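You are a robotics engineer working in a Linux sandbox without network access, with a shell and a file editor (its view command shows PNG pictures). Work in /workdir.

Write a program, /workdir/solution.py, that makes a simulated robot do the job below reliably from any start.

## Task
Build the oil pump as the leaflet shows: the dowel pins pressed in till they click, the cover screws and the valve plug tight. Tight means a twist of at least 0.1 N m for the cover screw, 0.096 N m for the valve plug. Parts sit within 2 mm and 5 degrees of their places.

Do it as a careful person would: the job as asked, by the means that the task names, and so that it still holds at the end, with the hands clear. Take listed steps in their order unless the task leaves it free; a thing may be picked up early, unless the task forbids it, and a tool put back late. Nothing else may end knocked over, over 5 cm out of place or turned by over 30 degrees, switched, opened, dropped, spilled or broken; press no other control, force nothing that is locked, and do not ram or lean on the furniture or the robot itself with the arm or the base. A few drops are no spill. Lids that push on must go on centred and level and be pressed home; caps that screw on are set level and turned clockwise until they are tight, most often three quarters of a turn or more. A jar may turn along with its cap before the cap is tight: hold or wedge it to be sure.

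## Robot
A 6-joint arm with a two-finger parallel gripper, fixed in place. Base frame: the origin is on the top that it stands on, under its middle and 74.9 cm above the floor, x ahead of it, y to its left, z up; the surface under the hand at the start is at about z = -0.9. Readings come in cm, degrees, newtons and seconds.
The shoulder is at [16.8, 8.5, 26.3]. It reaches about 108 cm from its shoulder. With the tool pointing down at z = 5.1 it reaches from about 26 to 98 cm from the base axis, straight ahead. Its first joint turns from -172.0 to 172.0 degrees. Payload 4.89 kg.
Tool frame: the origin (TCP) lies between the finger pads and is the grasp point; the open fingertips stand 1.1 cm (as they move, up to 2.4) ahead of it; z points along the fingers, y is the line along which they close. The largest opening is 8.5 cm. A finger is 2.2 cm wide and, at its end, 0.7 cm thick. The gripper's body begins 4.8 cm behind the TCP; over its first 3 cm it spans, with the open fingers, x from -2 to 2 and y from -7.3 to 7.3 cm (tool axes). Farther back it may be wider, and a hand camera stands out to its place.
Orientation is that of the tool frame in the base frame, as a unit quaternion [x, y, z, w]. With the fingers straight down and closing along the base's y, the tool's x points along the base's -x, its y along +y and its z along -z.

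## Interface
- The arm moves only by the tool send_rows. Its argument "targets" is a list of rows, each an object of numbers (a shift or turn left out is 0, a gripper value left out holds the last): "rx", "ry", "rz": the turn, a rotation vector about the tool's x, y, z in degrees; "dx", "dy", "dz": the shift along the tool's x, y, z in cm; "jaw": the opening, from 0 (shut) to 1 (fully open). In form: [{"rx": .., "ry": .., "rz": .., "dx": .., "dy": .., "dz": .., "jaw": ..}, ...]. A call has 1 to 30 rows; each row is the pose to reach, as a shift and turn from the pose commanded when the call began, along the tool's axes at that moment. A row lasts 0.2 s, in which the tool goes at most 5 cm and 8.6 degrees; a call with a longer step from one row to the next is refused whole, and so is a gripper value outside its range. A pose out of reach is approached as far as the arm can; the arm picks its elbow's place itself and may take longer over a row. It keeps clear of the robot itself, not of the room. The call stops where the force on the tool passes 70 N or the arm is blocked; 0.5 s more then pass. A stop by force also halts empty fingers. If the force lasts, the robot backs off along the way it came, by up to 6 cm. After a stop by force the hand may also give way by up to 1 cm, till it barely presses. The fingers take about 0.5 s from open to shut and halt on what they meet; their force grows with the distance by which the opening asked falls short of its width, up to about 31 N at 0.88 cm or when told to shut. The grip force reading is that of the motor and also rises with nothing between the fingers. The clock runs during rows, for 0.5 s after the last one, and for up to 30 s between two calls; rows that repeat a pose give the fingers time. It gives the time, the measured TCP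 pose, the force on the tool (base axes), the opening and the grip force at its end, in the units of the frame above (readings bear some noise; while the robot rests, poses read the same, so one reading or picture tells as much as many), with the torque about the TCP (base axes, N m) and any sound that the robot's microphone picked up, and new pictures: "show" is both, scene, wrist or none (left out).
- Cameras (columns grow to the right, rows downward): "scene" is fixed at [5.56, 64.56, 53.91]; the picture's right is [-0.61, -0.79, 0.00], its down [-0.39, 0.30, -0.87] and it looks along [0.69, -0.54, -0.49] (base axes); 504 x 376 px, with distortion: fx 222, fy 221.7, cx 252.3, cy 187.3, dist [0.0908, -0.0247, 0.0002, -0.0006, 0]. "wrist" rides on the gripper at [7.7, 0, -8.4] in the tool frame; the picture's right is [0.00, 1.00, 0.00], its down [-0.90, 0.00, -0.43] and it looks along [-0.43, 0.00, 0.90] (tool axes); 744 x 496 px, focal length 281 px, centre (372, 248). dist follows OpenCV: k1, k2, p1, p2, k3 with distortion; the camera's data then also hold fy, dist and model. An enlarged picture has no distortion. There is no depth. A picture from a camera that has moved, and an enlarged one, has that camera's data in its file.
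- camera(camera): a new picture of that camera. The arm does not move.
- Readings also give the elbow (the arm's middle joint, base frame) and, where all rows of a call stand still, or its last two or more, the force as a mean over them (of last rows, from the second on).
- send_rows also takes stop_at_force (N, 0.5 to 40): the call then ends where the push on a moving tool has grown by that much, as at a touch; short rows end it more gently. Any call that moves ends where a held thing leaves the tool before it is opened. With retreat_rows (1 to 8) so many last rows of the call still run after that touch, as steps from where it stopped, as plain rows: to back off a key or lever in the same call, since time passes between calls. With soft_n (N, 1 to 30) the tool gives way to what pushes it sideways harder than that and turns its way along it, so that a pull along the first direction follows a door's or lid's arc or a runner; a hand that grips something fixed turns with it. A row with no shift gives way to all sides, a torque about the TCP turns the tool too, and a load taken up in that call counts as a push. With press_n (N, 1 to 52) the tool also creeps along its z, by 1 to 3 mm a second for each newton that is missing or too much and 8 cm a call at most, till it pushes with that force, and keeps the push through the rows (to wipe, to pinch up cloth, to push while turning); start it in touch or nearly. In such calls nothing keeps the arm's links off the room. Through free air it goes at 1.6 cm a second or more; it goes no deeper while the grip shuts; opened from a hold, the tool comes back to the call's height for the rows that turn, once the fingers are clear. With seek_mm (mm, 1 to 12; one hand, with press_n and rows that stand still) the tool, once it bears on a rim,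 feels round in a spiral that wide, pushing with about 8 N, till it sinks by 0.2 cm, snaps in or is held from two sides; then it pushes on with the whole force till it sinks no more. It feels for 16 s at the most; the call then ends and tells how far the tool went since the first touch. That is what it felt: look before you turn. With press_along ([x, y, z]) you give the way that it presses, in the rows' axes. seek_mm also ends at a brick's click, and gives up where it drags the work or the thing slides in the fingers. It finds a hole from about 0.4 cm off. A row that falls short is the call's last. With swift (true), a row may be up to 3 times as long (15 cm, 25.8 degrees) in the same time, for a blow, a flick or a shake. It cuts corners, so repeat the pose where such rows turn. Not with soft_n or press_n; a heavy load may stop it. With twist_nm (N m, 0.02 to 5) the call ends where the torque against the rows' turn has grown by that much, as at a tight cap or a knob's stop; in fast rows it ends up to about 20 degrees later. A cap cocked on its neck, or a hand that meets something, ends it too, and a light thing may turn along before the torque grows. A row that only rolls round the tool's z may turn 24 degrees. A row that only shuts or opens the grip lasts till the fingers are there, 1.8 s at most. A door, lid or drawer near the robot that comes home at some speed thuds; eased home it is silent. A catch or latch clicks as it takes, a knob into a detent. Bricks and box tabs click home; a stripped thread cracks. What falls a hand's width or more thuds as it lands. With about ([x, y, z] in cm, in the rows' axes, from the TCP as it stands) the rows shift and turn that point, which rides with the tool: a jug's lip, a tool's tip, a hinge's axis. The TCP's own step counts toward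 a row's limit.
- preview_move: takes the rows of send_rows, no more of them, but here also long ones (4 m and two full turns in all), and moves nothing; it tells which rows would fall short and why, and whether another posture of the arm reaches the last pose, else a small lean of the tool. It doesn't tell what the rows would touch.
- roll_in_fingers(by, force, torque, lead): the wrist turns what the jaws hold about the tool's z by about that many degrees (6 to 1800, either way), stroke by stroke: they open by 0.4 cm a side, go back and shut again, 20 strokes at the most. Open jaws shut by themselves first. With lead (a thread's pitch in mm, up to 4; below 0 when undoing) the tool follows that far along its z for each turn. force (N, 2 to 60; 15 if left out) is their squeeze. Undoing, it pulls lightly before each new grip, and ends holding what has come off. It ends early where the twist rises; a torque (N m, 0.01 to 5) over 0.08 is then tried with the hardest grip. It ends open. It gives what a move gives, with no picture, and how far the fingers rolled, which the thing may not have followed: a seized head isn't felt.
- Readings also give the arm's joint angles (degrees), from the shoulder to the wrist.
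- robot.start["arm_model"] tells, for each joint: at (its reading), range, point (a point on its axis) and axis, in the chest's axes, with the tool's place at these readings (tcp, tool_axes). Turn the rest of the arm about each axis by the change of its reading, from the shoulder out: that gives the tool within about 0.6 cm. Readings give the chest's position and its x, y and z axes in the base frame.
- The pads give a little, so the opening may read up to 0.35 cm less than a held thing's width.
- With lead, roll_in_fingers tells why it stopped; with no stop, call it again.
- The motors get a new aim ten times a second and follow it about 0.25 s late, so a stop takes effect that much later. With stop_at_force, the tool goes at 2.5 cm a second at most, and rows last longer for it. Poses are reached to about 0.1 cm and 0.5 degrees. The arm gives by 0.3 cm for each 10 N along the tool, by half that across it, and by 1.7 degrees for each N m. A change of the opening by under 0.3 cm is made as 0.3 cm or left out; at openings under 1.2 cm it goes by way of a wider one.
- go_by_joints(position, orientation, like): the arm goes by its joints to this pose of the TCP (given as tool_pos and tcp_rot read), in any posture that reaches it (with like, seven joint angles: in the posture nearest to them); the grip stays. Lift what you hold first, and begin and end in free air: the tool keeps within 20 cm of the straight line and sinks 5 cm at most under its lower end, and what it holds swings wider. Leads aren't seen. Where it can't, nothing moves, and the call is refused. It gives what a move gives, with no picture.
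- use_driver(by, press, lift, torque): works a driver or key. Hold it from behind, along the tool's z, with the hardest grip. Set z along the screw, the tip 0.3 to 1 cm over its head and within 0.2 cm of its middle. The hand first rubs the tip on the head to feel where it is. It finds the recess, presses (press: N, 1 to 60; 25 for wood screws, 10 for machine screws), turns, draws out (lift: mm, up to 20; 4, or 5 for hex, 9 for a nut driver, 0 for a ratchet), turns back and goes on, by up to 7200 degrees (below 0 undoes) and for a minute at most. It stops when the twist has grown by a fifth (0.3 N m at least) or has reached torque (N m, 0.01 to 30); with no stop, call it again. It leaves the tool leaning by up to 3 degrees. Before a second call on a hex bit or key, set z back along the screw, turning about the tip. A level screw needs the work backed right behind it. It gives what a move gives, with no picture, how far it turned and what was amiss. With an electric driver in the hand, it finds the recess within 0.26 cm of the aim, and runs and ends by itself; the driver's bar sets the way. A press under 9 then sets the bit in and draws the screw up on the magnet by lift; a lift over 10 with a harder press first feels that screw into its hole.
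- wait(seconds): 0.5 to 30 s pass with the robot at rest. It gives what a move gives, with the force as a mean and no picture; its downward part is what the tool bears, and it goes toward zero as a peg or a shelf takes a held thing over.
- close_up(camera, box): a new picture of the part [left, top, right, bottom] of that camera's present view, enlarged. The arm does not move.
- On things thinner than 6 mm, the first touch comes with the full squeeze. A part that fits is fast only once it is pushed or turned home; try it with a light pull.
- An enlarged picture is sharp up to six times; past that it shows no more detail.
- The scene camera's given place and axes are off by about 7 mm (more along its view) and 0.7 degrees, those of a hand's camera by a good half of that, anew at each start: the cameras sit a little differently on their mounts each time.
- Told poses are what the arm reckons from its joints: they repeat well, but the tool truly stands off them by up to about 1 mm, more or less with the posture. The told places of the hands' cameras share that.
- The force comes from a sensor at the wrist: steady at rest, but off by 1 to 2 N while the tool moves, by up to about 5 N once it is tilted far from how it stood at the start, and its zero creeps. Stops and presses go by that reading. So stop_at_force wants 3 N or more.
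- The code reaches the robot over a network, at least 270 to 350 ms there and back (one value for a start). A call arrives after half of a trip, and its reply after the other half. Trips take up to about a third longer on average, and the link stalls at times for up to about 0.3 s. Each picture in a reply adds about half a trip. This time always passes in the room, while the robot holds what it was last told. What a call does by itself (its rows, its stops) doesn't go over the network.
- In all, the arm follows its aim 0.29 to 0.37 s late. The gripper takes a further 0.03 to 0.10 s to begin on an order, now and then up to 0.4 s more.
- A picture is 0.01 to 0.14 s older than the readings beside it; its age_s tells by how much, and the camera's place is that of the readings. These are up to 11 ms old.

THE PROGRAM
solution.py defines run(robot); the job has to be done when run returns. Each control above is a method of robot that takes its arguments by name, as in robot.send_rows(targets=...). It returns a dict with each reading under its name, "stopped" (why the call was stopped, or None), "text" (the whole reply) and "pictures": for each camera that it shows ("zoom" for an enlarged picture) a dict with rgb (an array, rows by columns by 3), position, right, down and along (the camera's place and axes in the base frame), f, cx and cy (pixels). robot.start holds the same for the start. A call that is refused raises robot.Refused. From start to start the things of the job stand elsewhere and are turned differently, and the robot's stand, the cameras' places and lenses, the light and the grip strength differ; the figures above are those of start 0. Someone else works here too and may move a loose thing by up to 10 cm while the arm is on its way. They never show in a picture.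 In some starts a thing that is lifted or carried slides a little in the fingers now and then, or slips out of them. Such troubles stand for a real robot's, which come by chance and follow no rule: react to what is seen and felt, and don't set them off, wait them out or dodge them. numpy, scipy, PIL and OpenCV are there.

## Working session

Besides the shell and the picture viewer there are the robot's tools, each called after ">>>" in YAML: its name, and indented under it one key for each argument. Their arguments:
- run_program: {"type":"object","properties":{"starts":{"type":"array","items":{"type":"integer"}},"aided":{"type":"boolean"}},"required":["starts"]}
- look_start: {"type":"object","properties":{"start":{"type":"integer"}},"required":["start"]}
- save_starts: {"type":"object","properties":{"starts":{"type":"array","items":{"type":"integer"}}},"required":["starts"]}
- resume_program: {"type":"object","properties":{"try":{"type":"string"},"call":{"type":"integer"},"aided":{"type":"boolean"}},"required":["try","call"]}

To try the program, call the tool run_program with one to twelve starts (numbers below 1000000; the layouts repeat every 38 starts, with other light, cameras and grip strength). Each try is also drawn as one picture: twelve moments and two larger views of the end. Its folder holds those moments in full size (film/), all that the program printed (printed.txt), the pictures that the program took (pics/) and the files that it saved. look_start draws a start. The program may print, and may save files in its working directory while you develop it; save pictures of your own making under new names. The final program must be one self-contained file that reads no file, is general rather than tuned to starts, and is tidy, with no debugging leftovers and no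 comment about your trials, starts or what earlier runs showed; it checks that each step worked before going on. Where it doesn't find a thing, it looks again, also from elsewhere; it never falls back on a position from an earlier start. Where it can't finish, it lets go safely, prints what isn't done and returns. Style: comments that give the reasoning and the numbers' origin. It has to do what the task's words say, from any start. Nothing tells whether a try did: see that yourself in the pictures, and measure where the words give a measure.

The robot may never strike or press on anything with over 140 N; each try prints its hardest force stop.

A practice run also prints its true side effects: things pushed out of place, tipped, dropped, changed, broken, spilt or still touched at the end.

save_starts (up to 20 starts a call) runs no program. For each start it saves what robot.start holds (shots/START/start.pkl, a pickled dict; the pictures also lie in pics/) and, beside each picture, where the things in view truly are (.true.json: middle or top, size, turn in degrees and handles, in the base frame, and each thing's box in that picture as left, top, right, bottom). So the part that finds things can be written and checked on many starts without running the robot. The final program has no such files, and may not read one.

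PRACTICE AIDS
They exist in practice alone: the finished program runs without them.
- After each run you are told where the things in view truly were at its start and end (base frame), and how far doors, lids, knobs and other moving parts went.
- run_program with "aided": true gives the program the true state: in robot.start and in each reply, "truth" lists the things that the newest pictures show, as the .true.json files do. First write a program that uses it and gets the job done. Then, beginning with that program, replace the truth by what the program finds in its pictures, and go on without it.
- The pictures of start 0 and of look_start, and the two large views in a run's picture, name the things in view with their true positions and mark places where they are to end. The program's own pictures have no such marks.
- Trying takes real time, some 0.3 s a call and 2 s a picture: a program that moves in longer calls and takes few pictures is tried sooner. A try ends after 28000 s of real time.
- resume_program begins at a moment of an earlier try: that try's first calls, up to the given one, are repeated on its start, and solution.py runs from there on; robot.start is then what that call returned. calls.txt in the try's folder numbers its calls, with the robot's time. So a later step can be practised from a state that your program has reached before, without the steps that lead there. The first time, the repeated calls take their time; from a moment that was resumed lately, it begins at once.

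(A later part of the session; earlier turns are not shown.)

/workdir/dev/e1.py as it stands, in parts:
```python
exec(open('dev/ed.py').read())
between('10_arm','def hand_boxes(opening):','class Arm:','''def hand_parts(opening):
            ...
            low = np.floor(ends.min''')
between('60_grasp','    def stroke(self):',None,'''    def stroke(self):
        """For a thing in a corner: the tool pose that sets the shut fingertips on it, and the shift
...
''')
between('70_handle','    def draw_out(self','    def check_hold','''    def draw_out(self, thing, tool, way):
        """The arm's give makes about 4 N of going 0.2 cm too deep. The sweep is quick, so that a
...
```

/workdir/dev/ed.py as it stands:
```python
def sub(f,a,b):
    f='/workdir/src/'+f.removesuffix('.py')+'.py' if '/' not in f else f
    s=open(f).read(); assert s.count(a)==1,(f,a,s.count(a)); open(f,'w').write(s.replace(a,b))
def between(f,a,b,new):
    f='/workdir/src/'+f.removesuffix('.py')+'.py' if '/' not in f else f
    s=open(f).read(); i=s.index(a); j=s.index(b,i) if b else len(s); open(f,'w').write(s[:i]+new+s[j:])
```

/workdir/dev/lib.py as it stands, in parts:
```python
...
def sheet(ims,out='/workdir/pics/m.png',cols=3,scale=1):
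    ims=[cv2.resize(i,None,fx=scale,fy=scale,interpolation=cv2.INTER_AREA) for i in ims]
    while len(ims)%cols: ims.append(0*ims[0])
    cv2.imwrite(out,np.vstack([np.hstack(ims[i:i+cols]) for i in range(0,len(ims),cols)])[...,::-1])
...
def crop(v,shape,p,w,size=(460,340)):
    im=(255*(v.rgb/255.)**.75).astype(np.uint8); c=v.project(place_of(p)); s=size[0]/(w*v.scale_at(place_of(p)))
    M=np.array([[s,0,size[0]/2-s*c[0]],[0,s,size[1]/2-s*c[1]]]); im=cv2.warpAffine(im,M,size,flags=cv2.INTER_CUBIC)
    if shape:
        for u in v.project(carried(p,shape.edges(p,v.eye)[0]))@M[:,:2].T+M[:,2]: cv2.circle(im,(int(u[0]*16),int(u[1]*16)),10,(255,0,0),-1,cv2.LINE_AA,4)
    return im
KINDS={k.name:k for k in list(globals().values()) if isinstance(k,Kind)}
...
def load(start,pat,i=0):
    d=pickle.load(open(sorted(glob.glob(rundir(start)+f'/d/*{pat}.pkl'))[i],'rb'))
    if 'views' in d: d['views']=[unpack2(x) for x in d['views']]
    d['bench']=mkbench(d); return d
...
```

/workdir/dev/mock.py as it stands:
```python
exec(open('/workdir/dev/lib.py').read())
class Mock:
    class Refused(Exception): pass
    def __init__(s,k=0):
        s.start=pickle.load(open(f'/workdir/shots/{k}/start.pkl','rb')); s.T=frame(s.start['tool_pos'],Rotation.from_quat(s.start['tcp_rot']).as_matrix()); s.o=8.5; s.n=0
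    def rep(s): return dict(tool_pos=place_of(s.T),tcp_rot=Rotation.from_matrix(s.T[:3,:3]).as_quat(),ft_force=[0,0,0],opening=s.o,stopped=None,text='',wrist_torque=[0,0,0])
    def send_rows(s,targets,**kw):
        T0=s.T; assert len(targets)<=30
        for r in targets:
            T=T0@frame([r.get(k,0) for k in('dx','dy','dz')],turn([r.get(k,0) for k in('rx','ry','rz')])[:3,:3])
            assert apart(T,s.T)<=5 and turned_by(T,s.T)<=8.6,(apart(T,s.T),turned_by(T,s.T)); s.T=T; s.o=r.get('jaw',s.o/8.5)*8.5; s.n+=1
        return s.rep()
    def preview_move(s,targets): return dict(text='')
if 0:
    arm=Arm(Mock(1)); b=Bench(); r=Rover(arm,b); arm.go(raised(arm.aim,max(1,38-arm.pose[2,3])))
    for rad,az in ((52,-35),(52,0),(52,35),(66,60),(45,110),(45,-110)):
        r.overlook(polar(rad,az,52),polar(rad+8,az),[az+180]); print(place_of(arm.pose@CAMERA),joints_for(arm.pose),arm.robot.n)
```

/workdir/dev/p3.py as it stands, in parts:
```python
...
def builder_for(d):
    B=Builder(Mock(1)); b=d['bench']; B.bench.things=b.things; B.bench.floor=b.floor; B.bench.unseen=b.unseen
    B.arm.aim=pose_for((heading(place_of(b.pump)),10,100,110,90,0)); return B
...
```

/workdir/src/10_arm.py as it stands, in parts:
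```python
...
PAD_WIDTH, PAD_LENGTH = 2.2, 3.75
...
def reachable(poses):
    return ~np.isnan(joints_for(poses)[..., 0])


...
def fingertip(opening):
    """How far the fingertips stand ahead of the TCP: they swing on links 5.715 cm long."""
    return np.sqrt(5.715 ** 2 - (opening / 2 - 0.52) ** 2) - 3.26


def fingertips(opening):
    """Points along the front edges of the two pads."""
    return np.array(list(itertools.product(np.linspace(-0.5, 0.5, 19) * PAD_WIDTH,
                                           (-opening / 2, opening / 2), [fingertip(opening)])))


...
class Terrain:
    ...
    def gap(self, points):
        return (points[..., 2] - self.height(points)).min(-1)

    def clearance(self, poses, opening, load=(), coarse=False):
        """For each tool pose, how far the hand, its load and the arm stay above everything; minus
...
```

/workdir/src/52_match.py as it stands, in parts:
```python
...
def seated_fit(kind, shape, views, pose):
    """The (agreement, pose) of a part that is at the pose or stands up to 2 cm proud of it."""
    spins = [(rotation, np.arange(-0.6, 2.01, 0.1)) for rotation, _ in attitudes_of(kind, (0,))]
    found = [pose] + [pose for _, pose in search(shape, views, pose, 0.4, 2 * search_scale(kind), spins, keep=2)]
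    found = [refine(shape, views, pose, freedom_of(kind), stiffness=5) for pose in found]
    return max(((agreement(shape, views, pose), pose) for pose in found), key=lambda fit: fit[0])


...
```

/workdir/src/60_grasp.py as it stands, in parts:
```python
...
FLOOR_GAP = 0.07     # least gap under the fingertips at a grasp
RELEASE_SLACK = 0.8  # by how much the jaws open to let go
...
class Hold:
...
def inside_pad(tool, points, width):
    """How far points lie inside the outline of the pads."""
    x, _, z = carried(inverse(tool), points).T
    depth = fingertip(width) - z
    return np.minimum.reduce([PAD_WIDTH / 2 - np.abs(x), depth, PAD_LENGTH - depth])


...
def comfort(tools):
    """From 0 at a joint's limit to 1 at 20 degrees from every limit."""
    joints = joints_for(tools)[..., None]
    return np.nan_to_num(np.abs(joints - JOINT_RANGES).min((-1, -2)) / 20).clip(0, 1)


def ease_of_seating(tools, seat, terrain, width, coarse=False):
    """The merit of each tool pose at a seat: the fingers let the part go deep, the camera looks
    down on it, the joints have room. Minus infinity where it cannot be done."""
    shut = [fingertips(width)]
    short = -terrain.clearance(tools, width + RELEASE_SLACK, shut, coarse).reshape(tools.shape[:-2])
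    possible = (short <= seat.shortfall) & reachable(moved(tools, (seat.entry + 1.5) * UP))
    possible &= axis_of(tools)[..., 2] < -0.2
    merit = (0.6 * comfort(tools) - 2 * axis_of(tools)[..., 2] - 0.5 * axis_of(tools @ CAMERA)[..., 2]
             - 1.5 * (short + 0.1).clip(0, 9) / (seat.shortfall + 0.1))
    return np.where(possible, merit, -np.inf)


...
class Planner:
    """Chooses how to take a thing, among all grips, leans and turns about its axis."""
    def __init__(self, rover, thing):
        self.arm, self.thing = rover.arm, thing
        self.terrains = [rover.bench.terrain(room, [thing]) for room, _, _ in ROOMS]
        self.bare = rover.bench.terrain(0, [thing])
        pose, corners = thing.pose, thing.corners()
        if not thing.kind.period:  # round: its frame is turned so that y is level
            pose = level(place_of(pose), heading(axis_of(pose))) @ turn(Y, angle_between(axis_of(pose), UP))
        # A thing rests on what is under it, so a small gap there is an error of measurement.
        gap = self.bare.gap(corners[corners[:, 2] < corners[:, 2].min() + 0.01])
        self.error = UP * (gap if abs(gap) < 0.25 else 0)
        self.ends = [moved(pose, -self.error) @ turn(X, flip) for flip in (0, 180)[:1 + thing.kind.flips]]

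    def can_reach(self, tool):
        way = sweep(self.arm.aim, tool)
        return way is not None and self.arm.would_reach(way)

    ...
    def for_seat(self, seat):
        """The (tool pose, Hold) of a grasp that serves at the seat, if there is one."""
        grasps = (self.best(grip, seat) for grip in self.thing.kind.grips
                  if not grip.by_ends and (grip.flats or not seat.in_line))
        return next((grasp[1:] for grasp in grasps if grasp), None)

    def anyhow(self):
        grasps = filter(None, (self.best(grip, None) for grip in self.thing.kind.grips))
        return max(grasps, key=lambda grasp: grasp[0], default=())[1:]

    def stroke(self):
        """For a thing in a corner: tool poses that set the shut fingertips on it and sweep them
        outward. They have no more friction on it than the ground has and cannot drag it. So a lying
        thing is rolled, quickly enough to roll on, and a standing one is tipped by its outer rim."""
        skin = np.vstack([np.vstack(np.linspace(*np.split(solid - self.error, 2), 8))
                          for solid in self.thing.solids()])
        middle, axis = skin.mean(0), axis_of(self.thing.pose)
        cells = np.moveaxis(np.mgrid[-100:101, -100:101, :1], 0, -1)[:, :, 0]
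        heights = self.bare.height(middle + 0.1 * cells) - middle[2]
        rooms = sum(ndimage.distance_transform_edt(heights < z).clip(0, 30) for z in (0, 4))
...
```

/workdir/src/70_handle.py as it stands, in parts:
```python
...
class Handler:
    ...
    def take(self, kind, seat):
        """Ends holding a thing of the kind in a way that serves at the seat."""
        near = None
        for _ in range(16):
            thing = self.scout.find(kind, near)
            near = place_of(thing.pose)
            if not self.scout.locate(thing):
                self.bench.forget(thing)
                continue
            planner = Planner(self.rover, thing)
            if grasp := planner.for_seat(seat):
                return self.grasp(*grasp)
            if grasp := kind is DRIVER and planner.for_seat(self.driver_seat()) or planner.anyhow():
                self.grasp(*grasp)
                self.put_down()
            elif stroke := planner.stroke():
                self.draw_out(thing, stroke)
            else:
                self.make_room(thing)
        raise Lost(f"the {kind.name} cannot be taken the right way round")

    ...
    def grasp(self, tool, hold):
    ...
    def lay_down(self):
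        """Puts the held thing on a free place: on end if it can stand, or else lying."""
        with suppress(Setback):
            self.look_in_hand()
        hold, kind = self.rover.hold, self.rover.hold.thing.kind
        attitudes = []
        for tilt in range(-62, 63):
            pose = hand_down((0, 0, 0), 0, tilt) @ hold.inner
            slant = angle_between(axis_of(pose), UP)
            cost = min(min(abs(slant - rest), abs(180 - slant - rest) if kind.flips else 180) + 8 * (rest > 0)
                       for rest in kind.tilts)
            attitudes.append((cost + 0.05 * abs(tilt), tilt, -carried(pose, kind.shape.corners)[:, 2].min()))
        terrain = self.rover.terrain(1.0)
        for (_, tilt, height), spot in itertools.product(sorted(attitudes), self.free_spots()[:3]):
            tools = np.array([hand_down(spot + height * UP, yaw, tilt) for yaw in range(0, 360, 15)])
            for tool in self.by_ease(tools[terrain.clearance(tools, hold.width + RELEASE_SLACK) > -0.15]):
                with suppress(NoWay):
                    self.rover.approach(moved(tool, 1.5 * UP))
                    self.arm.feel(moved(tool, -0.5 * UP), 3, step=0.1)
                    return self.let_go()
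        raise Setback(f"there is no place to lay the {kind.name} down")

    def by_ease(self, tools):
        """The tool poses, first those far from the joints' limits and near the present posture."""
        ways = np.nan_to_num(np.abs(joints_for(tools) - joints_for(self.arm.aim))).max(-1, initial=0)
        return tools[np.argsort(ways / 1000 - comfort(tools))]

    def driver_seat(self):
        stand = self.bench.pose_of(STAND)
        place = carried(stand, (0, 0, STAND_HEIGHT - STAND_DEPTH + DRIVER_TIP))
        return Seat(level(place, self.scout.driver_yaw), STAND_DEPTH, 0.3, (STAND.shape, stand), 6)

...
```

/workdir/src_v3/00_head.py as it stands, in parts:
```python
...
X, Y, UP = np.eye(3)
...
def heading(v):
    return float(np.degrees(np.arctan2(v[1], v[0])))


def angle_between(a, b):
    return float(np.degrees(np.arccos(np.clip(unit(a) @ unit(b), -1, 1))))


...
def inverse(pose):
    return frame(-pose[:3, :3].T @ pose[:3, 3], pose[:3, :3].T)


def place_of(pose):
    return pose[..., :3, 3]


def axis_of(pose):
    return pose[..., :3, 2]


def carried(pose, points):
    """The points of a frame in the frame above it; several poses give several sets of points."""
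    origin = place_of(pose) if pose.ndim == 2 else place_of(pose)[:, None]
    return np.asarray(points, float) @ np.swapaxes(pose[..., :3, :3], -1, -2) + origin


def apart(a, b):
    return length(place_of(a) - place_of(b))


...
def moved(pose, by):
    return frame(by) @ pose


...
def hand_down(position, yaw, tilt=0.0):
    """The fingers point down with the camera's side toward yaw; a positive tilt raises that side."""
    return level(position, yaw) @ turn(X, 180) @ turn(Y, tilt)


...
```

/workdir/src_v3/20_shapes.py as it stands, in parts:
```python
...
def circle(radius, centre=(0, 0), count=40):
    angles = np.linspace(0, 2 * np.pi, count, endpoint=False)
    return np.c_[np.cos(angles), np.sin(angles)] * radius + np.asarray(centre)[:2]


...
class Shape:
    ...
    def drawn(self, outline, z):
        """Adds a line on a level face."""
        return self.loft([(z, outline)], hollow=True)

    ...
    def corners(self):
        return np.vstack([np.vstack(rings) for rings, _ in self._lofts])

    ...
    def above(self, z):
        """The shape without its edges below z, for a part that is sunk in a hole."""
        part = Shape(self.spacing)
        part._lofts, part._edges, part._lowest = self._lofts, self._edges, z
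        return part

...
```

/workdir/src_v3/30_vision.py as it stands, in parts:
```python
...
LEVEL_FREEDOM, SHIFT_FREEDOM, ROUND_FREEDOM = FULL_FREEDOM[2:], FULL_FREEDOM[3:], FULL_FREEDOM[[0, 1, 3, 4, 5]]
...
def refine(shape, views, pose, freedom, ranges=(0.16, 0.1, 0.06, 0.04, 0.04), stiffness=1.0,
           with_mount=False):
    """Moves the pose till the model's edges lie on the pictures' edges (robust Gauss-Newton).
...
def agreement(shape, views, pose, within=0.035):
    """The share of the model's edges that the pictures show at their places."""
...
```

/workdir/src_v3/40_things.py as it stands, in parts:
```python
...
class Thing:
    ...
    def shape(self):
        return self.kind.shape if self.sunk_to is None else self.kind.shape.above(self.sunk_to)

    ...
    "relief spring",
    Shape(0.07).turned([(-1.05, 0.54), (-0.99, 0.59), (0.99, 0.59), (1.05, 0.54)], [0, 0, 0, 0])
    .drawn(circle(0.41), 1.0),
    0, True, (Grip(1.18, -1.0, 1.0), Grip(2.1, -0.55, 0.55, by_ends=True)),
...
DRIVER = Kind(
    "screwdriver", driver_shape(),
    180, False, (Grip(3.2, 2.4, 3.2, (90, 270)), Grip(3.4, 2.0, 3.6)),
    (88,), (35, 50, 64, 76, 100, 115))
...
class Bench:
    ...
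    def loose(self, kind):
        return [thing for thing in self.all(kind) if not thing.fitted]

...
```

```bash
cd /workdir; cat > dev/v3.py <<'E'
exec(open('/workdir/dev/lib.py').read())
ims=[]
for run,pat in [a.split(':') for a in sys.argv[2:]]:
    d=load(run,pat); k=KINDS[d['kind']]; sh=k.shape.above(d['lowest']) if 'lowest' in d else k.shape
    for v in d['views']: ims.append(crop(v,sh,d['pose'],float(sys.argv[1])))
sheet(ims)
E
python dev/v3.py 5 041_start405:0916_seat 041_start407:0868_locate 041_start388:0498_locate
```

```text
(no output)
```

View /workdir/pics/m.png

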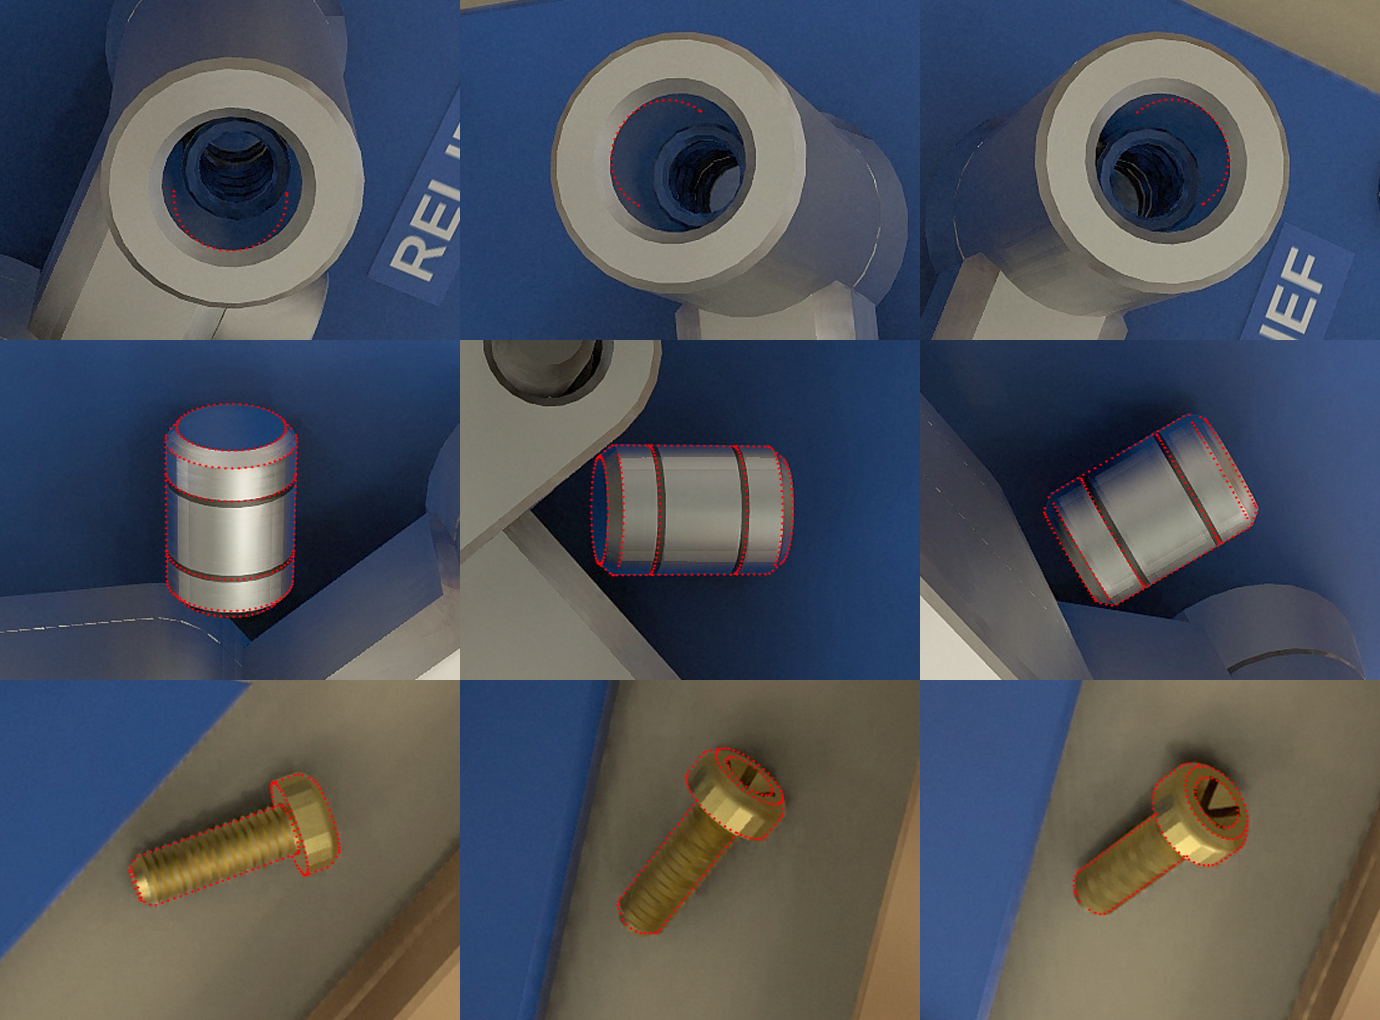

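```bash
cd /workdir; cat src/20_shapes.py; grep -E "preview|SHORT" runs/041_start455/log.txt | head -8 | cut -c1-250;  grep -E "preview|SHORT" runs/041_start431/log.txt | awk 'NR%4==1' | cut -c1-220; grep -E " ! " runs/041_start409/log.txt | cut -c1-150
```

```text
# ------------------------------------------------------------------------------------------------
# Edge models
# ------------------------------------------------------------------------------------------------

def circle(radius, centre=(0, 0), count=40):
    angles = np.linspace(0, 2 * np.pi, count, endpoint=False)
    return np.c_[np.cos(angles), np.sin(angles)] * radius + np.asarray(centre)[:2]


def rectangle(size_x, size_y, centre=(0, 0)):
    return np.array([[1, -1], [1, 1], [-1, 1], [-1, -1]]) * [size_x / 2, size_y / 2] + centre


def inset(outline, by):
    """A counter-clockwise outline with each of its sides moved inward."""
    sides = unit(np.roll(outline, -1, 0) - outline)
    inward = np.c_[-sides[:, 1], sides[:, 0]]
    before = np.roll(inward, 1, 0)
    return outline + by * (inward + before) / (1 + (inward * before).sum(1))[:, None]


class Shape:
    """A thing's edges, as points with their direction and the normals of the two faces there."""

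    def __init__(self, spacing):
        self.spacing = spacing
        self._edges, self._lofts = [], []
        self._solid, self._lowest = None, -np.inf

    def loft(self, levels, creases=None, cornered=False, hollow=False):
        """Adds a body through the levels (z, outline), from the bottom up.

        creases gives, for each level, how surely its rim shows inside the silhouette;
        cornered says that the upright edges show too; a hollow loft is a hole."""
        rings = np.array([np.c_[outline, np.full(len(outline), z)] for z, outline in levels])
        sides = np.roll(rings, -1, 1) - rings
        faces = unit(np.cross(sides[:-1] + sides[1:], rings[1:] - rings[:-1]))
        cap = np.tile(UP, (1, rings.shape[1], 1))
        faces = np.concatenate([-cap, -faces if hollow else faces, cap])
        for k, crease in enumerate(np.ones(len(rings)) if creases is None else creases):
            run = np.r_[0, np.cumsum(length(sides[k]))]
            count = max(8, round(run[-1] / self.spacing))
            along = (np.arange(count) + 0.5) * run[-1] / count
            i = np.searchsorted(run, along) - 1
            way = unit(sides[k][i])
            self._edges.append(np.c_[rings[k][i] + way * (along - run[i])[:, None], way,
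                                     faces[k][i], faces[k + 1][i], np.full(count, crease)])
        for k in range(0 if hollow else len(rings) - 1):
            rise = rings[k + 1] - rings[k]
            count = round(length(rise).mean() / self.spacing)
            for share in (np.arange(count) + 0.5) / max(count, 1):
                self._edges.append(np.c_[rings[k] + share * rise, unit(rise), faces[k + 1],
                                         np.roll(faces[k + 1], 1, 0),
                                         np.full(len(rise), float(cornered))])
        self._lofts.append((rings, hollow))
        return self

    def turned(self, profile, creases=None, centre=(0, 0), hollow=False):
        return self.loft([(z, circle(r, centre)) for z, r in profile], creases, hollow=hollow)

    def hole(self, centre, z, radius, chamfer):
        return self.turned([(z - chamfer, radius), (z, radius + chamfer)], None, centre, True)

    def drawn(self, outline, z):
        """Adds a line on a level face."""
        return self.loft([(z, outline)], hollow=True)

    def solids(self):
        """Convex slices that together enclose the shape, each as its corner points."""
        return [np.vstack(rings[k:k + 2]) for rings, hollow in self._lofts if not hollow
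                for k in range(len(rings) - 1)]

    def corners(self):
        return np.vstack([np.vstack(rings) for rings, _ in self._lofts])

    def size(self):
        return length(self.corners).max()

    def girth(self):
        return length(self.corners[:, :2]).max()

    def template(self, pose, eye):
        """A hundred of the edges seen from about the direction of eye."""
        return self._template(tuple(4 * np.rint(8 * unit(carried(inverse(pose), eye)))))

    @functools.lru_cache(maxsize=None)
    def _template(self, eye):
        edges = self.edges(np.eye(4), eye)
        picks = np.linspace(0, len(edges[0]) - 1, min(len(edges[0]), 100)).astype(int)
        return [column[picks] for column in edges]

    @functools.lru_cache(maxsize=None)
    def above(self, z):
        """The shape without its edges below z, for a part that is sunk in a hole."""
        part = Shape(self.spacing)
        part._lofts, part._edges, part._lowest = self._lofts, self._edges, z
        return part

    def _prepare(self):
        """Fills a grid with the bodies, by which edges that the thing itself hides are told."""
        self._edges = np.vstack(self._edges)
        points = self._edges[:, :3]
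        self._cell = np.ptp(points, axis=0).max() / 150
        self._corner = points.min(0) - 3 * self._cell
        size = (np.ptp(points, axis=0) / self._cell).astype(int) + 7
        grid = np.zeros(size[::-1], np.uint8)
        for rings, hollow in self._lofts:
            heights = rings[:, 0, 2]
            for layer, z in enumerate(self._corner[2] + self._cell * np.arange(size[2])):
                if heights[0] < z <= heights[-1]:
                    k = np.searchsorted(heights, z) - 1
                    share = (z - heights[k]) / (heights[k + 1] - heights[k])
                    ring = rings[k] + share * (rings[k + 1] - rings[k]) - self._corner
                    cv2.fillPoly(grid[layer], [np.int32(ring[:, :2] / self._cell * 16)],
                                 0 if hollow else 1, shift=4)
        self._solid = ndimage.binary_erosion(grid).T
        self._edges = self._edges[points[:, 2] >= self._lowest]
        self._steps = np.geomspace(3, 130, 22) * self._cell

    def edges(self, pose, eye):
        """Points, directions (both in the shape's frame) and weights of the edges seen from eye."""
        if self._solid is None:
            self._prepare()
        eye = carried(inverse(pose), eye)
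        sight = eye - self._edges[:, :3]
        first = np.einsum("ij,ij->i", sight, self._edges[:, 6:9]) > 0
        second = np.einsum("ij,ij->i", sight, self._edges[:, 9:12]) > 0
        weight = np.where(first != second, 1.0, self._edges[:, 12] * first)
        edges, sight, weight = self._edges[weight > 0], unit(sight[weight > 0]), weight[weight > 0]
        weight = weight * length(np.cross(edges[:, 3:6], sight))
        rays = edges[:, None, :3] + sight[:, None] * self._steps[:, None]
        cells = np.rint((rays - self._corner) / self._cell).astype(int)
        cells = np.clip(cells, 0, np.array(self._solid.shape) - 1)
        seen = ~self._solid[cells[..., 0], cells[..., 1], cells[..., 2]].any(1) & (weight > 0.15)
        return edges[seen, :3], edges[seen, 3:6], weight[seen]


[5 5]    preview 7 [-91.  12.  79.  86.  91. -19.] [-115.   15.   74.   85.   91.  -18.] would fall short: row 6, 7 (row 6: the arm would meet the robot's body; short by 0.9 cm and 1.0 degrees; no clear posture reaches the last pose from here; it doe
[6 5]    preview 16 [-91.  12.  79.  86.  91. -19.] [-115.   15.   74.   85.   91.  -18.] would fall short: row 11, 12, 13, 14, 15, 16 (row 11: the arm would meet the robot's body; short by 0.5 cm and 1.0 degrees; no clear posture reaches the last po
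[7 5]    preview 7 [-91.  12.  79.  86.  91. -19.] [-115.   16.   67.   79.   91.  -18.] would fall short: row 6, 7 (row 6: the arm would meet the robot's body; short by 1.3 cm and 1.0 degrees; no clear posture reaches the last pose from here; it doe
[8 5]    preview 17 [-91.  12.  79.  86.  91. -19.] [-115.   16.   67.   79.   91.  -18.] would fall short: row 11, 12, 13, 14, 15, 16, 17 (row 11: the arm would meet the robot's body; short by 0.5 cm and 1.0 degrees; no clear posture reaches the las
[9 5]    preview 7 [-91.  12.  79.  86.  91. -19.] [-115.   17.   60.   72.   92.  -18.] would fall short: row 6, 7 (row 6: the arm would meet the robot's body; short by 1.9 cm and 2.0 degrees; no clear posture reaches the last pose from here; it doe
[10 5]    preview 18 [-91.  12.  79.  86.  91. -19.] [-115.   17.   60.   72.   92.  -18.] would fall short: row 11, 12, 13, 14, 15, 16, 17, 18 (row 11: the arm would meet the robot's body; short by 0.4 cm and 0.0 degrees; no clear posture reaches th
[11 5]    preview 7 [-91.  12.  79.  86.  91. -19.] [-115.   19.   51.   64.   92.  -18.] would fall short: row 6, 7 (row 6: the arm would meet the robot's body; short by 2.8 cm and 2.0 degrees; no clear posture reaches the last pose from here; it do
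[12 5]    preview 19 [-91.  12.  79.  86.  91. -19.] [-115.   19.   51.   64.   92.  -18.] would fall short: row 11, 12, 13, 14, 15, 16, 17, 18, 19 (row 11: the arm would meet the robot's body; short by 0.4 cm and 0.0 degrees; no clear posture reache
[200 262]    preview 12 [-18.  19. 129. 138. 122.  22.] [-66. -33. 155.  87. 125. -58.] would fall short: row 11, 12 (row 11: the arm would meet the robot's body; short by 0.6 cm and 1.0 degrees; no clear posture reaches
[204 262]    preview 11 [-18.  19. 129. 138. 122.  22.] [-49. -35. 156.  84. 125. -37.] would fall short: row 10, 11 (row 10: the arm would meet the robot's body; short by 1.6 cm and 3.0 degrees; no clear posture reaches
[208 262]    preview 13 [-18.  19. 129. 138. 122.  22.] [-77. -25. 152.  89. 124. -35.] would fall short: row 13 (row 13: the arm would meet the robot's body; short by 1.7 cm and 4.0 degrees; no clear posture reaches the
[212 262]    preview 12 [-18.  19. 129. 138. 122.  22.] [-36. -44. 157.  78. 124. -57.] would fall short: row 10, 11, 12 (row 10: the arm would meet the robot's body; short by 0.8 cm and 2.0 degrees; no clear posture rea
[216 262]    preview 14 [-18.  19. 129. 138. 122.  22.] [-82. -39. 154.  87. 123.  -9.] would fall short: row 13, 14 (row 13: the arm would meet the robot's body; short by 2.0 cm and 3.0 degrees; no clear posture reaches
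[220 262]    preview 14 [-18.  19. 129. 138. 122.  22.] [-82. -33. 153.  88. 123.  25.] would fall short: row 13, 14 (row 13: the arm would meet the robot's body; short by 0.9 cm and 2.0 degrees; no clear posture reaches
[224 262]    preview 12 [-18.  19. 129. 138. 122.  22.] [-55. -46. 157.  81. 124.  22.] would fall short: row 10, 11, 12 (row 10: the arm would meet the robot's body; short by 1.4 cm and 2.0 degrees; no clear posture rea
[228 262]    preview 15 [-18.  19. 129. 138. 122.  22.] [ -81.  -34.  154.   89.  124. -109.] would fall short: row 14, 15 (row 14: the arm would meet the robot's body; short by 0.4 cm and 1.0 degrees; no clear posture r
[337 478]    ! None None [3.25 1.5  2.64] t179.6 h66 y-20.3 F[-5.1, 3.0, 8.4] Tz0.01 o0.8 snap
[429 617]    ! None None [-3.29  1.55  2.86] t179.7 h17 y129.6 F[-2.4, 2.7, 8.9] Tz0.01 o0.8 snap
[606 942]    ! 705.0 None [-0.09  3.67 10.22] t178.4 h51 y-112.2 F[-0.5, 0.8, -1.8] Tz0.0 o3.16 
[613 999]    ! 735.0 None [-0.04  3.62 10.05] t178.5 h53 y-114.0 F[-0.8, 0.8, -2.0] Tz-0.01 o3.16 
[620 1056]    ! 735.0 None [-0.09  3.71  9.81] t178.3 h47 y-113.7 F[-1.3, 0.4, -2.1] Tz-0.01 o3.16 
[627 1079]    ! 3.0 the twist has grown [-0.03  3.69  9.32] t179.7 h131 y50.7 F[-0.3, 0.7, -0.2] Tz0.01 o3.16 
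[634 1152]    ! 807.0 None [-3.14 -2.28 10.25] t178.3 h60 y-98.2 F[-0.3, 0.4, -1.9] Tz0.01 o3.16 
[639 1206]    ! 655.0 None [-3.21 -2.29 10.13] t178.1 h52 y-104.0 F[-0.7, -0.1, -2.3] Tz0.01 o3.16 
[644 1260]    ! 735.0 None [-3.18 -2.34  9.81] t178.1 h54 y-106.4 F[-0.5, 0.2, -2.4] Tz0.0 o3.16 
[651 1286]    ! 35.0 the twist has grown [-3.08 -2.32  9.3 ] t179.0 h152 y26.7 F[-0.2, -0.3, -0.6] Tz0.0 o3.16 
[658 1356]    ! 723.0 None [ 3.17 -2.31 10.29] t178.2 h65 y-112.5 F[-0.4, 0.2, -2.4] Tz0.01 o3.16 
[665 1420]    ! 908.0 None [ 3.16 -2.27 10.04] t178.2 h67 y-100.7 F[-0.3, -0.1, -2.5] Tz0.0 o3.16 
[670 1485]    ! 483.0 None [ 3.08 -2.33  9.83] t177.6 h59 y-114.0 F[-0.5, -0.2, -1.9] Tz0.0 o3.16 
[677 1509]    ! 3.0 the twist has grown [ 3.08 -2.28  9.29] t179.2 h-146 y51.8 F[0.1, 0.0, -0.5] Tz0.0 o3.16 
```

```bash
cd /workdir; grep -vE "^[0-9]+ [0-9.]+ s [a-z_]+$" runs/041_start409/calls.txt | cut -c1-200 | head -40; grep -E "feel True|roll" runs/041_start409/log.txt | cut -c1-140; grep -E "preview|SHORT" runs/041_start455/log.txt | tail -4 | cut -c1-250
```

```text
[313 447]    feel True [-0.03 -0.03  0.3 ] F[-0.4, -1.4, -2.8] Tz0.03 o0.8 
[372 531]    feel True [0.06 0.02 0.58] F[-0.1, -0.1, -0.3] Tz0.02 o2.2 
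[399 578]    feel True [ 0.   -0.03  0.4 ] F[0.3, 1.2, 1.3] Tz0.0 o0.76 
[406 589]    feel True [0.1  0.09 0.11] F[1.4, 0.8, 0.6] Tz-0.01 o0.76 
[826 1717]    feel True [-0.01  0.01  0.  ] F[-0.1, -0.3, -0.5] Tz0.0 o1.88 
[844 1750]    roll 120  [8.09 0.01 4.02] t17 F[-0.4, -0.4, -1.3] Tz0.01 o1.88 
[848 1761]    roll 120  [8.12 0.   3.97] t18 F[0.1, -0.3, -1.0] Tz0.01 o1.88 
[852 1772]    roll 120  [8.11 0.01 3.93] t17 F[0.1, -0.3, -1.0] Tz0.01 o1.88 
[856 1784]    roll 120  [8.11 0.01 3.9 ] t17 F[0.1, -0.2, -1.3] Tz0.02 o1.88 
[860 1796]    roll 120  [8.12 0.   3.86] t17 F[-0.2, -0.6, -1.3] Tz0.02 o1.88 
[864 1807]    roll 120  [8.12 0.   3.82] t17 F[-0.3, -1.1, 1.1] Tz0.04 o1.88 
[868 1818]    roll 120  [ 8.11 -0.01  3.68]  F[-0.5, -0.5, -1.2] Tz0.02 o1.88 
[872 1830]    roll 120  [ 8.11 -0.01  3.65]  F[-0.5, -0.7, -1.6] Tz0.02 o1.88 
[876 1841]    roll 120 stopped in row 22: the torque grew by th [ 8.11 -0.01  3.62]  F[-0.6, -0.2, -1.3] Tz-0.09 o1.88 
[877 1842]    roll 2.5  [ 8.11 -0.01  3.62]  F[0.0, -0.6, -1.6] Tz0.11 o1.88 
[878 1844]    roll 2.5  [ 8.11 -0.01  3.62]  F[-0.5, -0.6, -1.6] Tz0.12 o1.88 
[879 1845]    roll 2.5  [ 8.11 -0.01  3.62]  F[0.6, -0.8, -1.3] Tz0.14 o1.88 
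[880 1847]    roll 2.5  [ 8.11 -0.01  3.62]  F[-0.3, -1.1, -1.7] Tz0.17 o1.88 
[881 1848]    roll 2.5  [ 8.11 -0.01  3.62]  F[-0.5, -0.9, -1.5] Tz0.18 o1.88 
[882 1850]    roll 2.5  [ 8.11 -0.01  3.62]  F[-0.3, -0.6, -1.6] Tz0.18 o1.88 
[883 1851]    roll 2.5  [ 8.11 -0.01  3.62]  F[-0.2, -0.6, -1.7] Tz0.16 o1.88 
[884 1853]    roll 2.5  [ 8.11 -0.01  3.62]  F[-1.0, -0.9, -1.6] Tz0.39 o1.92 
[49 5]    preview 7 [-91.  12.  79.  86.  91. -19.] [-114.   21.   54.   68.   92.  -17.] would fall short: row 6, 7 (row 6: the arm would meet the robot's body; short by 2.8 cm and 3.0 degrees; no clear posture reaches the last pose from here; it do
[50 5]    preview 18 [-91.  12.  79.  86.  91. -19.] [-114.   21.   54.   68.   92.  -17.] would fall short: row 14, 15, 16, 17, 18 (row 14: the arm would meet the robot's body; short by 0.9 cm and 0.0 degrees; no clear posture reaches the last pose 
[51 5]    preview 8 [-91.  12.  79.  86.  91. -19.] [-114.   24.   45.   61.   92.  -17.] would fall short: row 7, 8 (row 7: the arm would meet the robot's body; short by 3.4 cm and 3.0 degrees; no clear posture reaches the last pose from here; it do
[52 5]    preview 20 [-91.  12.  79.  86.  91. -19.] [-114.   24.   45.   61.   92.  -17.] would fall short: row 15, 16, 17, 18, 19, 20 (row 15: the arm would meet the robot's body; short by 2.4 cm and 1.0 degrees; no clear posture reaches the last p
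```

```bash
cd /workdir; cat > /tmp/e.py <<'E'
exec(open('dev/ed.py').read())
sub('60_grasp','''    def stroke(self):
''','''    def pinch(self, count=30000):
        """For a thing in a corner: a (tool pose, Hold) with the jaws up to 35 degrees askew, as the
        thing turns into line between them, and if need be with the pads' very corners. There are
        too many such poses to list, so they are drawn at random, the extreme ones most often."""
        random, pose, grasps = np.random.default_rng(len(self.thing.tried)), self.ends[0], []
        terrains = [self.bench.terrain(room) for room in (0.1, 0.17, 0.3)]
        for grip, slack in itertools.product(self.thing.kind.grips, (0.55, 0.9, 1.4)):
            opening, shut = max(1.3, grip.width + slack), [fingertips(grip.width)]
            tools = np.tile(np.eye(4), (count, 1, 1))
            angles = random.uniform((0, -64, 168), (360, 64, 192), (count, 3))
            tools[:, :3, :3] = Rotation.from_euler("ZYX", angles, degrees=True).as_matrix()
            skew = np.abs(np.degrees(np.arcsin(np.abs(tools[:, :3, 1] @ axis_of(pose)))) - 90 * grip.by_ends)
            along, across = 2 * random.beta(0.3, 0.3, (2, count)) - 1
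            bite = random.uniform(0.16, 0.5, count)  # how far inside the pads the held point is
            held = np.outer(np.interp(along, (-1, 1), (grip.low, grip.high)), UP * (not grip.by_ends))
            on_pad = np.c_[across * (0.2 if grip.by_ends else PAD_WIDTH / 2 - bite),
                           random.uniform(-0.3, 0.3, count) * slack, fingertip(grip.width) - bite]
            tools[:, :3, 3] = carried(pose, held) - np.einsum("kij,kj->ki", tools[:, :3, :3], on_pad)
            merits = 4 * bite - skew / 50 - np.abs(angles[:, 2] - 180) / 30 + 0.5 * comfort(tools)
            free = np.flatnonzero((skew < 35) & reachable(moved(tools, 3 * UP)))
            free = free[self.bare.gap(carried(tools[free], shut[0])) > FLOOR_GAP]
            for k, terrain in enumerate(terrains):
                for coarse in True, False:
                    free = free[terrain.clearance(tools[free], opening, (), coarse) > FLOOR_GAP]
                    free = free[np.argsort(-merits[free])[:1000]]
                grasps += [(merits[i] + 0.4 * k, tools[i], grip.width, opening) for i in free[:3]]
        for _, tool, width, opening in sorted(grasps, key=lambda grasp: -grasp[0]):
            if self.can_reach(tool):
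                return moved(tool, self.error), Hold(self.thing, width, inverse(tool) @ pose, opening)
        return None

    def stroke(self):
''')
sub('60_grasp','self.arm, self.thing = rover.arm, thing','self.arm, self.bench, self.thing = rover.arm, rover.bench, thing')
E
python /tmp/e.py; cat > dev/p5.py <<'E'
__name__='x'; exec(open('/workdir/dev/p3.py').read())
for a in sys.argv[1:]:
    d=load(*a.split(':')); B=builder_for(d); th=min(B.bench.loose(KINDS[d['kind']]),key=lambda t:apart(t.pose,d['pose'])); th.pose=d['pose']
    for tr in range(2):
        th.tried=(np.eye(4),)*tr
        t=time.time(); P=Planner(B.rover,th); g=P.pinch(); r='NONE'
        if g:
            T,h=g; gr=th.kind.grips[0]; line=carried(h.inner,np.outer(np.linspace(-.9,.9,19),UP)); ins=inside_pad(np.eye(4),line,h.width)
            r=f'w{h.width} open{h.opening:.1f} tilt{angle_between(axis_of(T),-UP):.0f} bank{np.degrees(T[2,1]):.0f} skew{np.degrees(np.arcsin(axis_of(h.inner)[1])):.0f} inside{ins.max():.2f} len{(ins>0).sum()*.1:.1f}'
        print(a,d['kind'],r,f'{time.time()-t:.1f}s')
E
python dev/p5.py 039_start393:0746_locate 039_start417:0348_locate 039_start417:0330_locate 039_start384:1005_locate 041_start407:0849_locate 041_start407:0868_locate 041_start388:0498_locate 041_start388:0517_locate 041_start455:0372_locate
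```

```text
039_start393:0746_locate relief plunger NONE 0.7s
039_start393:0746_locate relief plunger NONE 0.6s
039_start417:0348_locate dowel pin w0.77 open2.2 tilt2 bank1 skew-28 inside0.24 len0.5 0.5s
039_start417:0348_locate dowel pin w0.77 open1.7 tilt5 bank-4 skew33 inside0.17 len0.4 0.5s
039_start417:0330_locate dowel pin NONE 0.5s
039_start417:0330_locate dowel pin NONE 0.5s
039_start384:1005_locate relief plunger w1.4 open2.8 tilt12 bank0 skew1 inside0.22 len0.3 0.6s
039_start384:1005_locate relief plunger w1.4 open2.8 tilt45 bank2 skew2 inside0.17 len0.5 0.6s
041_start407:0849_locate relief plunger w1.4 open2.3 tilt32 bank-2 skew-2 inside0.21 len0.4 0.6s
041_start407:0849_locate relief plunger w1.4 open1.9 tilt25 bank-0 skew-0 inside0.30 len0.5 0.6s
041_start407:0868_locate relief plunger w1.4 open2.8 tilt8 bank4 skew22 inside0.24 len0.4 0.6s
041_start407:0868_locate relief plunger w1.4 open2.3 tilt10 bank-0 skew17 inside0.29 len0.6 0.6s
041_start388:0498_locate cover screw w2.2 open3.1 tilt1 bank0 skew-64 inside0.42 len1.9 0.8s
041_start388:0498_locate cover screw w2.2 open3.1 tilt3 bank0 skew-64 inside0.42 len1.9 0.8s
041_start388:0517_locate cover screw w2.2 open3.6 tilt3 bank3 skew-60 inside0.49 len1.9 0.8s
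041_start388:0517_locate cover screw w2.2 open3.6 tilt3 bank-2 skew-57 inside0.45 len1.9 0.8s
041_start455:0372_locate dowel pin w0.77 open2.2 tilt2 bank1 skew-27 inside0.24 len0.5 0.5s
041_start455:0372_locate dowel pin w0.77 open1.3 tilt56 bank-0 skew14 inside0.18 len0.3 0.5s
```

```bash
cd /workdir; cat > /tmp/e.py <<'E'
exec(open('dev/ed.py').read())
sub('60_grasp','count=30000','count=150000')
sub('70_handle','''            if grasp := kind is DRIVER and planner.for_seat(self.driver_seat()) or planner.anyhow():
                self.grasp(*grasp)
''','''            grasp = kind is DRIVER and planner.for_seat(self.driver_seat())
            if grasp := grasp or planner.anyhow() or planner.pinch():
                self.grasp(*grasp)
''')
sub('70_handle','''            for tool in self.by_ease(tools[terrain.clearance(tools, hold.width + RELEASE_SLACK) > -0.15]):
''','''            tools = tools[terrain.clearance(tools, hold.width + RELEASE_SLACK) > -0.15]
            for tool in sorted(self.by_ease(tools), key=lambda tool: is_awkward(tool @ hold.inner)):
''')
sub('60_grasp','''def ease_of_seating(''','''def is_awkward(pose):
    """Whether a part lies so that the arm cannot well take it from its upper end."""
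    tools = np.array([hand_down(place_of(pose), heading(-axis_of(pose)) + off, 55) for off in (-15, 15)])
    return abs(axis_of(pose)[2]) < 0.5 and comfort(tools).min() < 0.5


def ease_of_seating(''')
sub('40_things','''(1.05, 0.54)], [0, 0, 0, 0])
    .drawn(circle(0.41), 1.0),''','''(1.05, 0.54)], [0, 0, 0, 0])
    .drawn(circle(0.41), 1.05),''')
E
python /tmp/e.py; cat > dev/s9.py <<'E'
exec(open('/workdir/dev/lib.py').read())
ims=[]
for f in sorted(glob.glob('/workdir/runs/0[34][91]_*/d/*_seat.pkl')):
    run=f.split('/')[-3]; n=os.path.basename(f)[:4]
    if pickle.load(open(f,'rb'))['kind']!=sys.argv[1]: continue
    d=load(run,n+'_seat'); k=KINDS[d['kind']]; sh=k.shape.above(d['lowest'])
    m,p=seated_fit(k,sh,d['views'],d['prior']); q=refine(sh,d['views'],d['prior'],ROUND_FREEDOM,stiffness=5)
    print(run,n,f'{m:.2f}',place_of(p-d['prior']),f'home {agreement(sh,d["views"],q):.2f}',place_of(q-d['prior']))
    if len(ims)<12: ims+=[crop(d['views'][0],None,p,2.5,(360,300)),crop(d['views'][0],sh,p,2.5,(360,300))]
sheet(ims,cols=4)
E
python dev/s9.py "relief plunger"; python dev/s9.py "relief spring"
```

```text
039_start380 0928 0.96 [-0.04  0.05 -0.06] home 0.96 [-0.04  0.05 -0.06]
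039_start382 0856 0.88 [-0.04 -0.05 -0.15] home 0.88 [-0.04 -0.05 -0.15]
039_start384 1202 0.90 [-0.    0.07 -0.12] home 0.90 [-0.01  0.07 -0.12]
039_start394 0797 0.93 [-0.01 -0.01 -0.13] home 0.93 [-0.01 -0.01 -0.13]
039_start400 0746 0.93 [-0.03  0.01  0.04] home 0.93 [-0.03  0.01  0.04]
039_start406 1320 0.93 [ 0.03  0.01 -0.18] home 0.93 [ 0.03  0.01 -0.18]
041_start383 0759 0.86 [-0.12  0.02  0.05] home 0.85 [-0.11  0.    0.05]
041_start386 0710 0.94 [ 0.07 -0.   -0.15] home 0.93 [ 0.06 -0.   -0.16]
041_start387 0774 0.88 [-0.04  0.    0.07] home 0.88 [-0.04  0.    0.07]
041_start389 0788 0.91 [ 0.03 -0.06  0.06] home 0.91 [ 0.03 -0.06  0.06]
041_start405 0881 0.89 [-0.02 -0.07  0.08] home 0.89 [-0.02 -0.07  0.08]
041_start409 0767 0.94 [-0.05  0.02 -0.01] home 0.94 [-0.05  0.02 -0.01]
041_start414 0779 0.97 [ 0.01 -0.05  0.1 ] home 0.97 [ 0.   -0.04  0.1 ]
041_start431 0897 0.91 [-0.04  0.02 -0.17] home 0.91 [-0.04  0.02 -0.17]
041_start432 0867 0.92 [-0.02 -0.   -0.02] home 0.92 [-0.02  0.   -0.02]
039_start380 0963 0.65 [-0.13 -0.08 -0.2 ] home 0.32 [-0.12 -0.05 -0.06]
039_start382 0893 0.81 [-0.03 -0.07 -0.17] home 0.81 [-0.04 -0.07 -0.17]
039_start384 1237 0.77 [-0.13 -0.04 -0.15] home 0.77 [-0.14 -0.03 -0.15]
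039_start394 0837 0.75 [-0.02 -0.   -0.16] home 0.75 [-0.02 -0.   -0.16]
039_start400 0781 0.76 [-0.12 -0.2  -0.2 ] home 0.76 [-0.12 -0.2  -0.2 ]
039_start406 1355 0.77 [-0.02  0.14 -0.18] home 0.76 [ 0.1   0.13 -0.12]
041_start383 0794 0.79 [ 0.02  0.02 -0.19] home 0.79 [ 0.02  0.02 -0.19]
041_start386 0745 0.79 [ 0.03 -0.22 -0.13] home 0.79 [ 0.03 -0.22 -0.13]
041_start387 0810 0.81 [-0.08  0.   -0.18] home 0.81 [-0.08  0.   -0.18]
041_start389 0823 0.71 [-0.05  0.11 -0.14] home 0.43 [-0.08  0.13 -0.18]
041_start405 0916 0.73 [-0.07 -0.2  -0.17] home 0.40 [-0.03  0.05 -0.1 ]
041_start405 0930 0.77 [-0.02 -0.19 -0.15] home 0.40 [-0.09  0.06 -0.1 ]
041_start405 0940 0.77 [-0.13 -0.22 -0.13] home 0.40 [ 0.02  0.03 -0.11]
041_start405 0959 0.74 [-0.12 -0.18 -0.12] home 0.41 [-0.02  0.09 -0.12]
041_start409 0802 0.73 [ 0.14 -0.   -0.16] home 0.51 [ 0.13 -0.02  0.2 ]
041_start414 0814 0.74 [-0.1   0.17 -0.16] home 0.74 [-0.1   0.17 -0.16]
041_start431 0958 0.77 [ 0.15 -0.04 -0.16] home 0.65 [ 0.17 -0.12 -0.11]
041_start432 0902 0.79 [-0.14  0.02 -0.15] home 0.78 [-0.12  0.02 -0.14]
```

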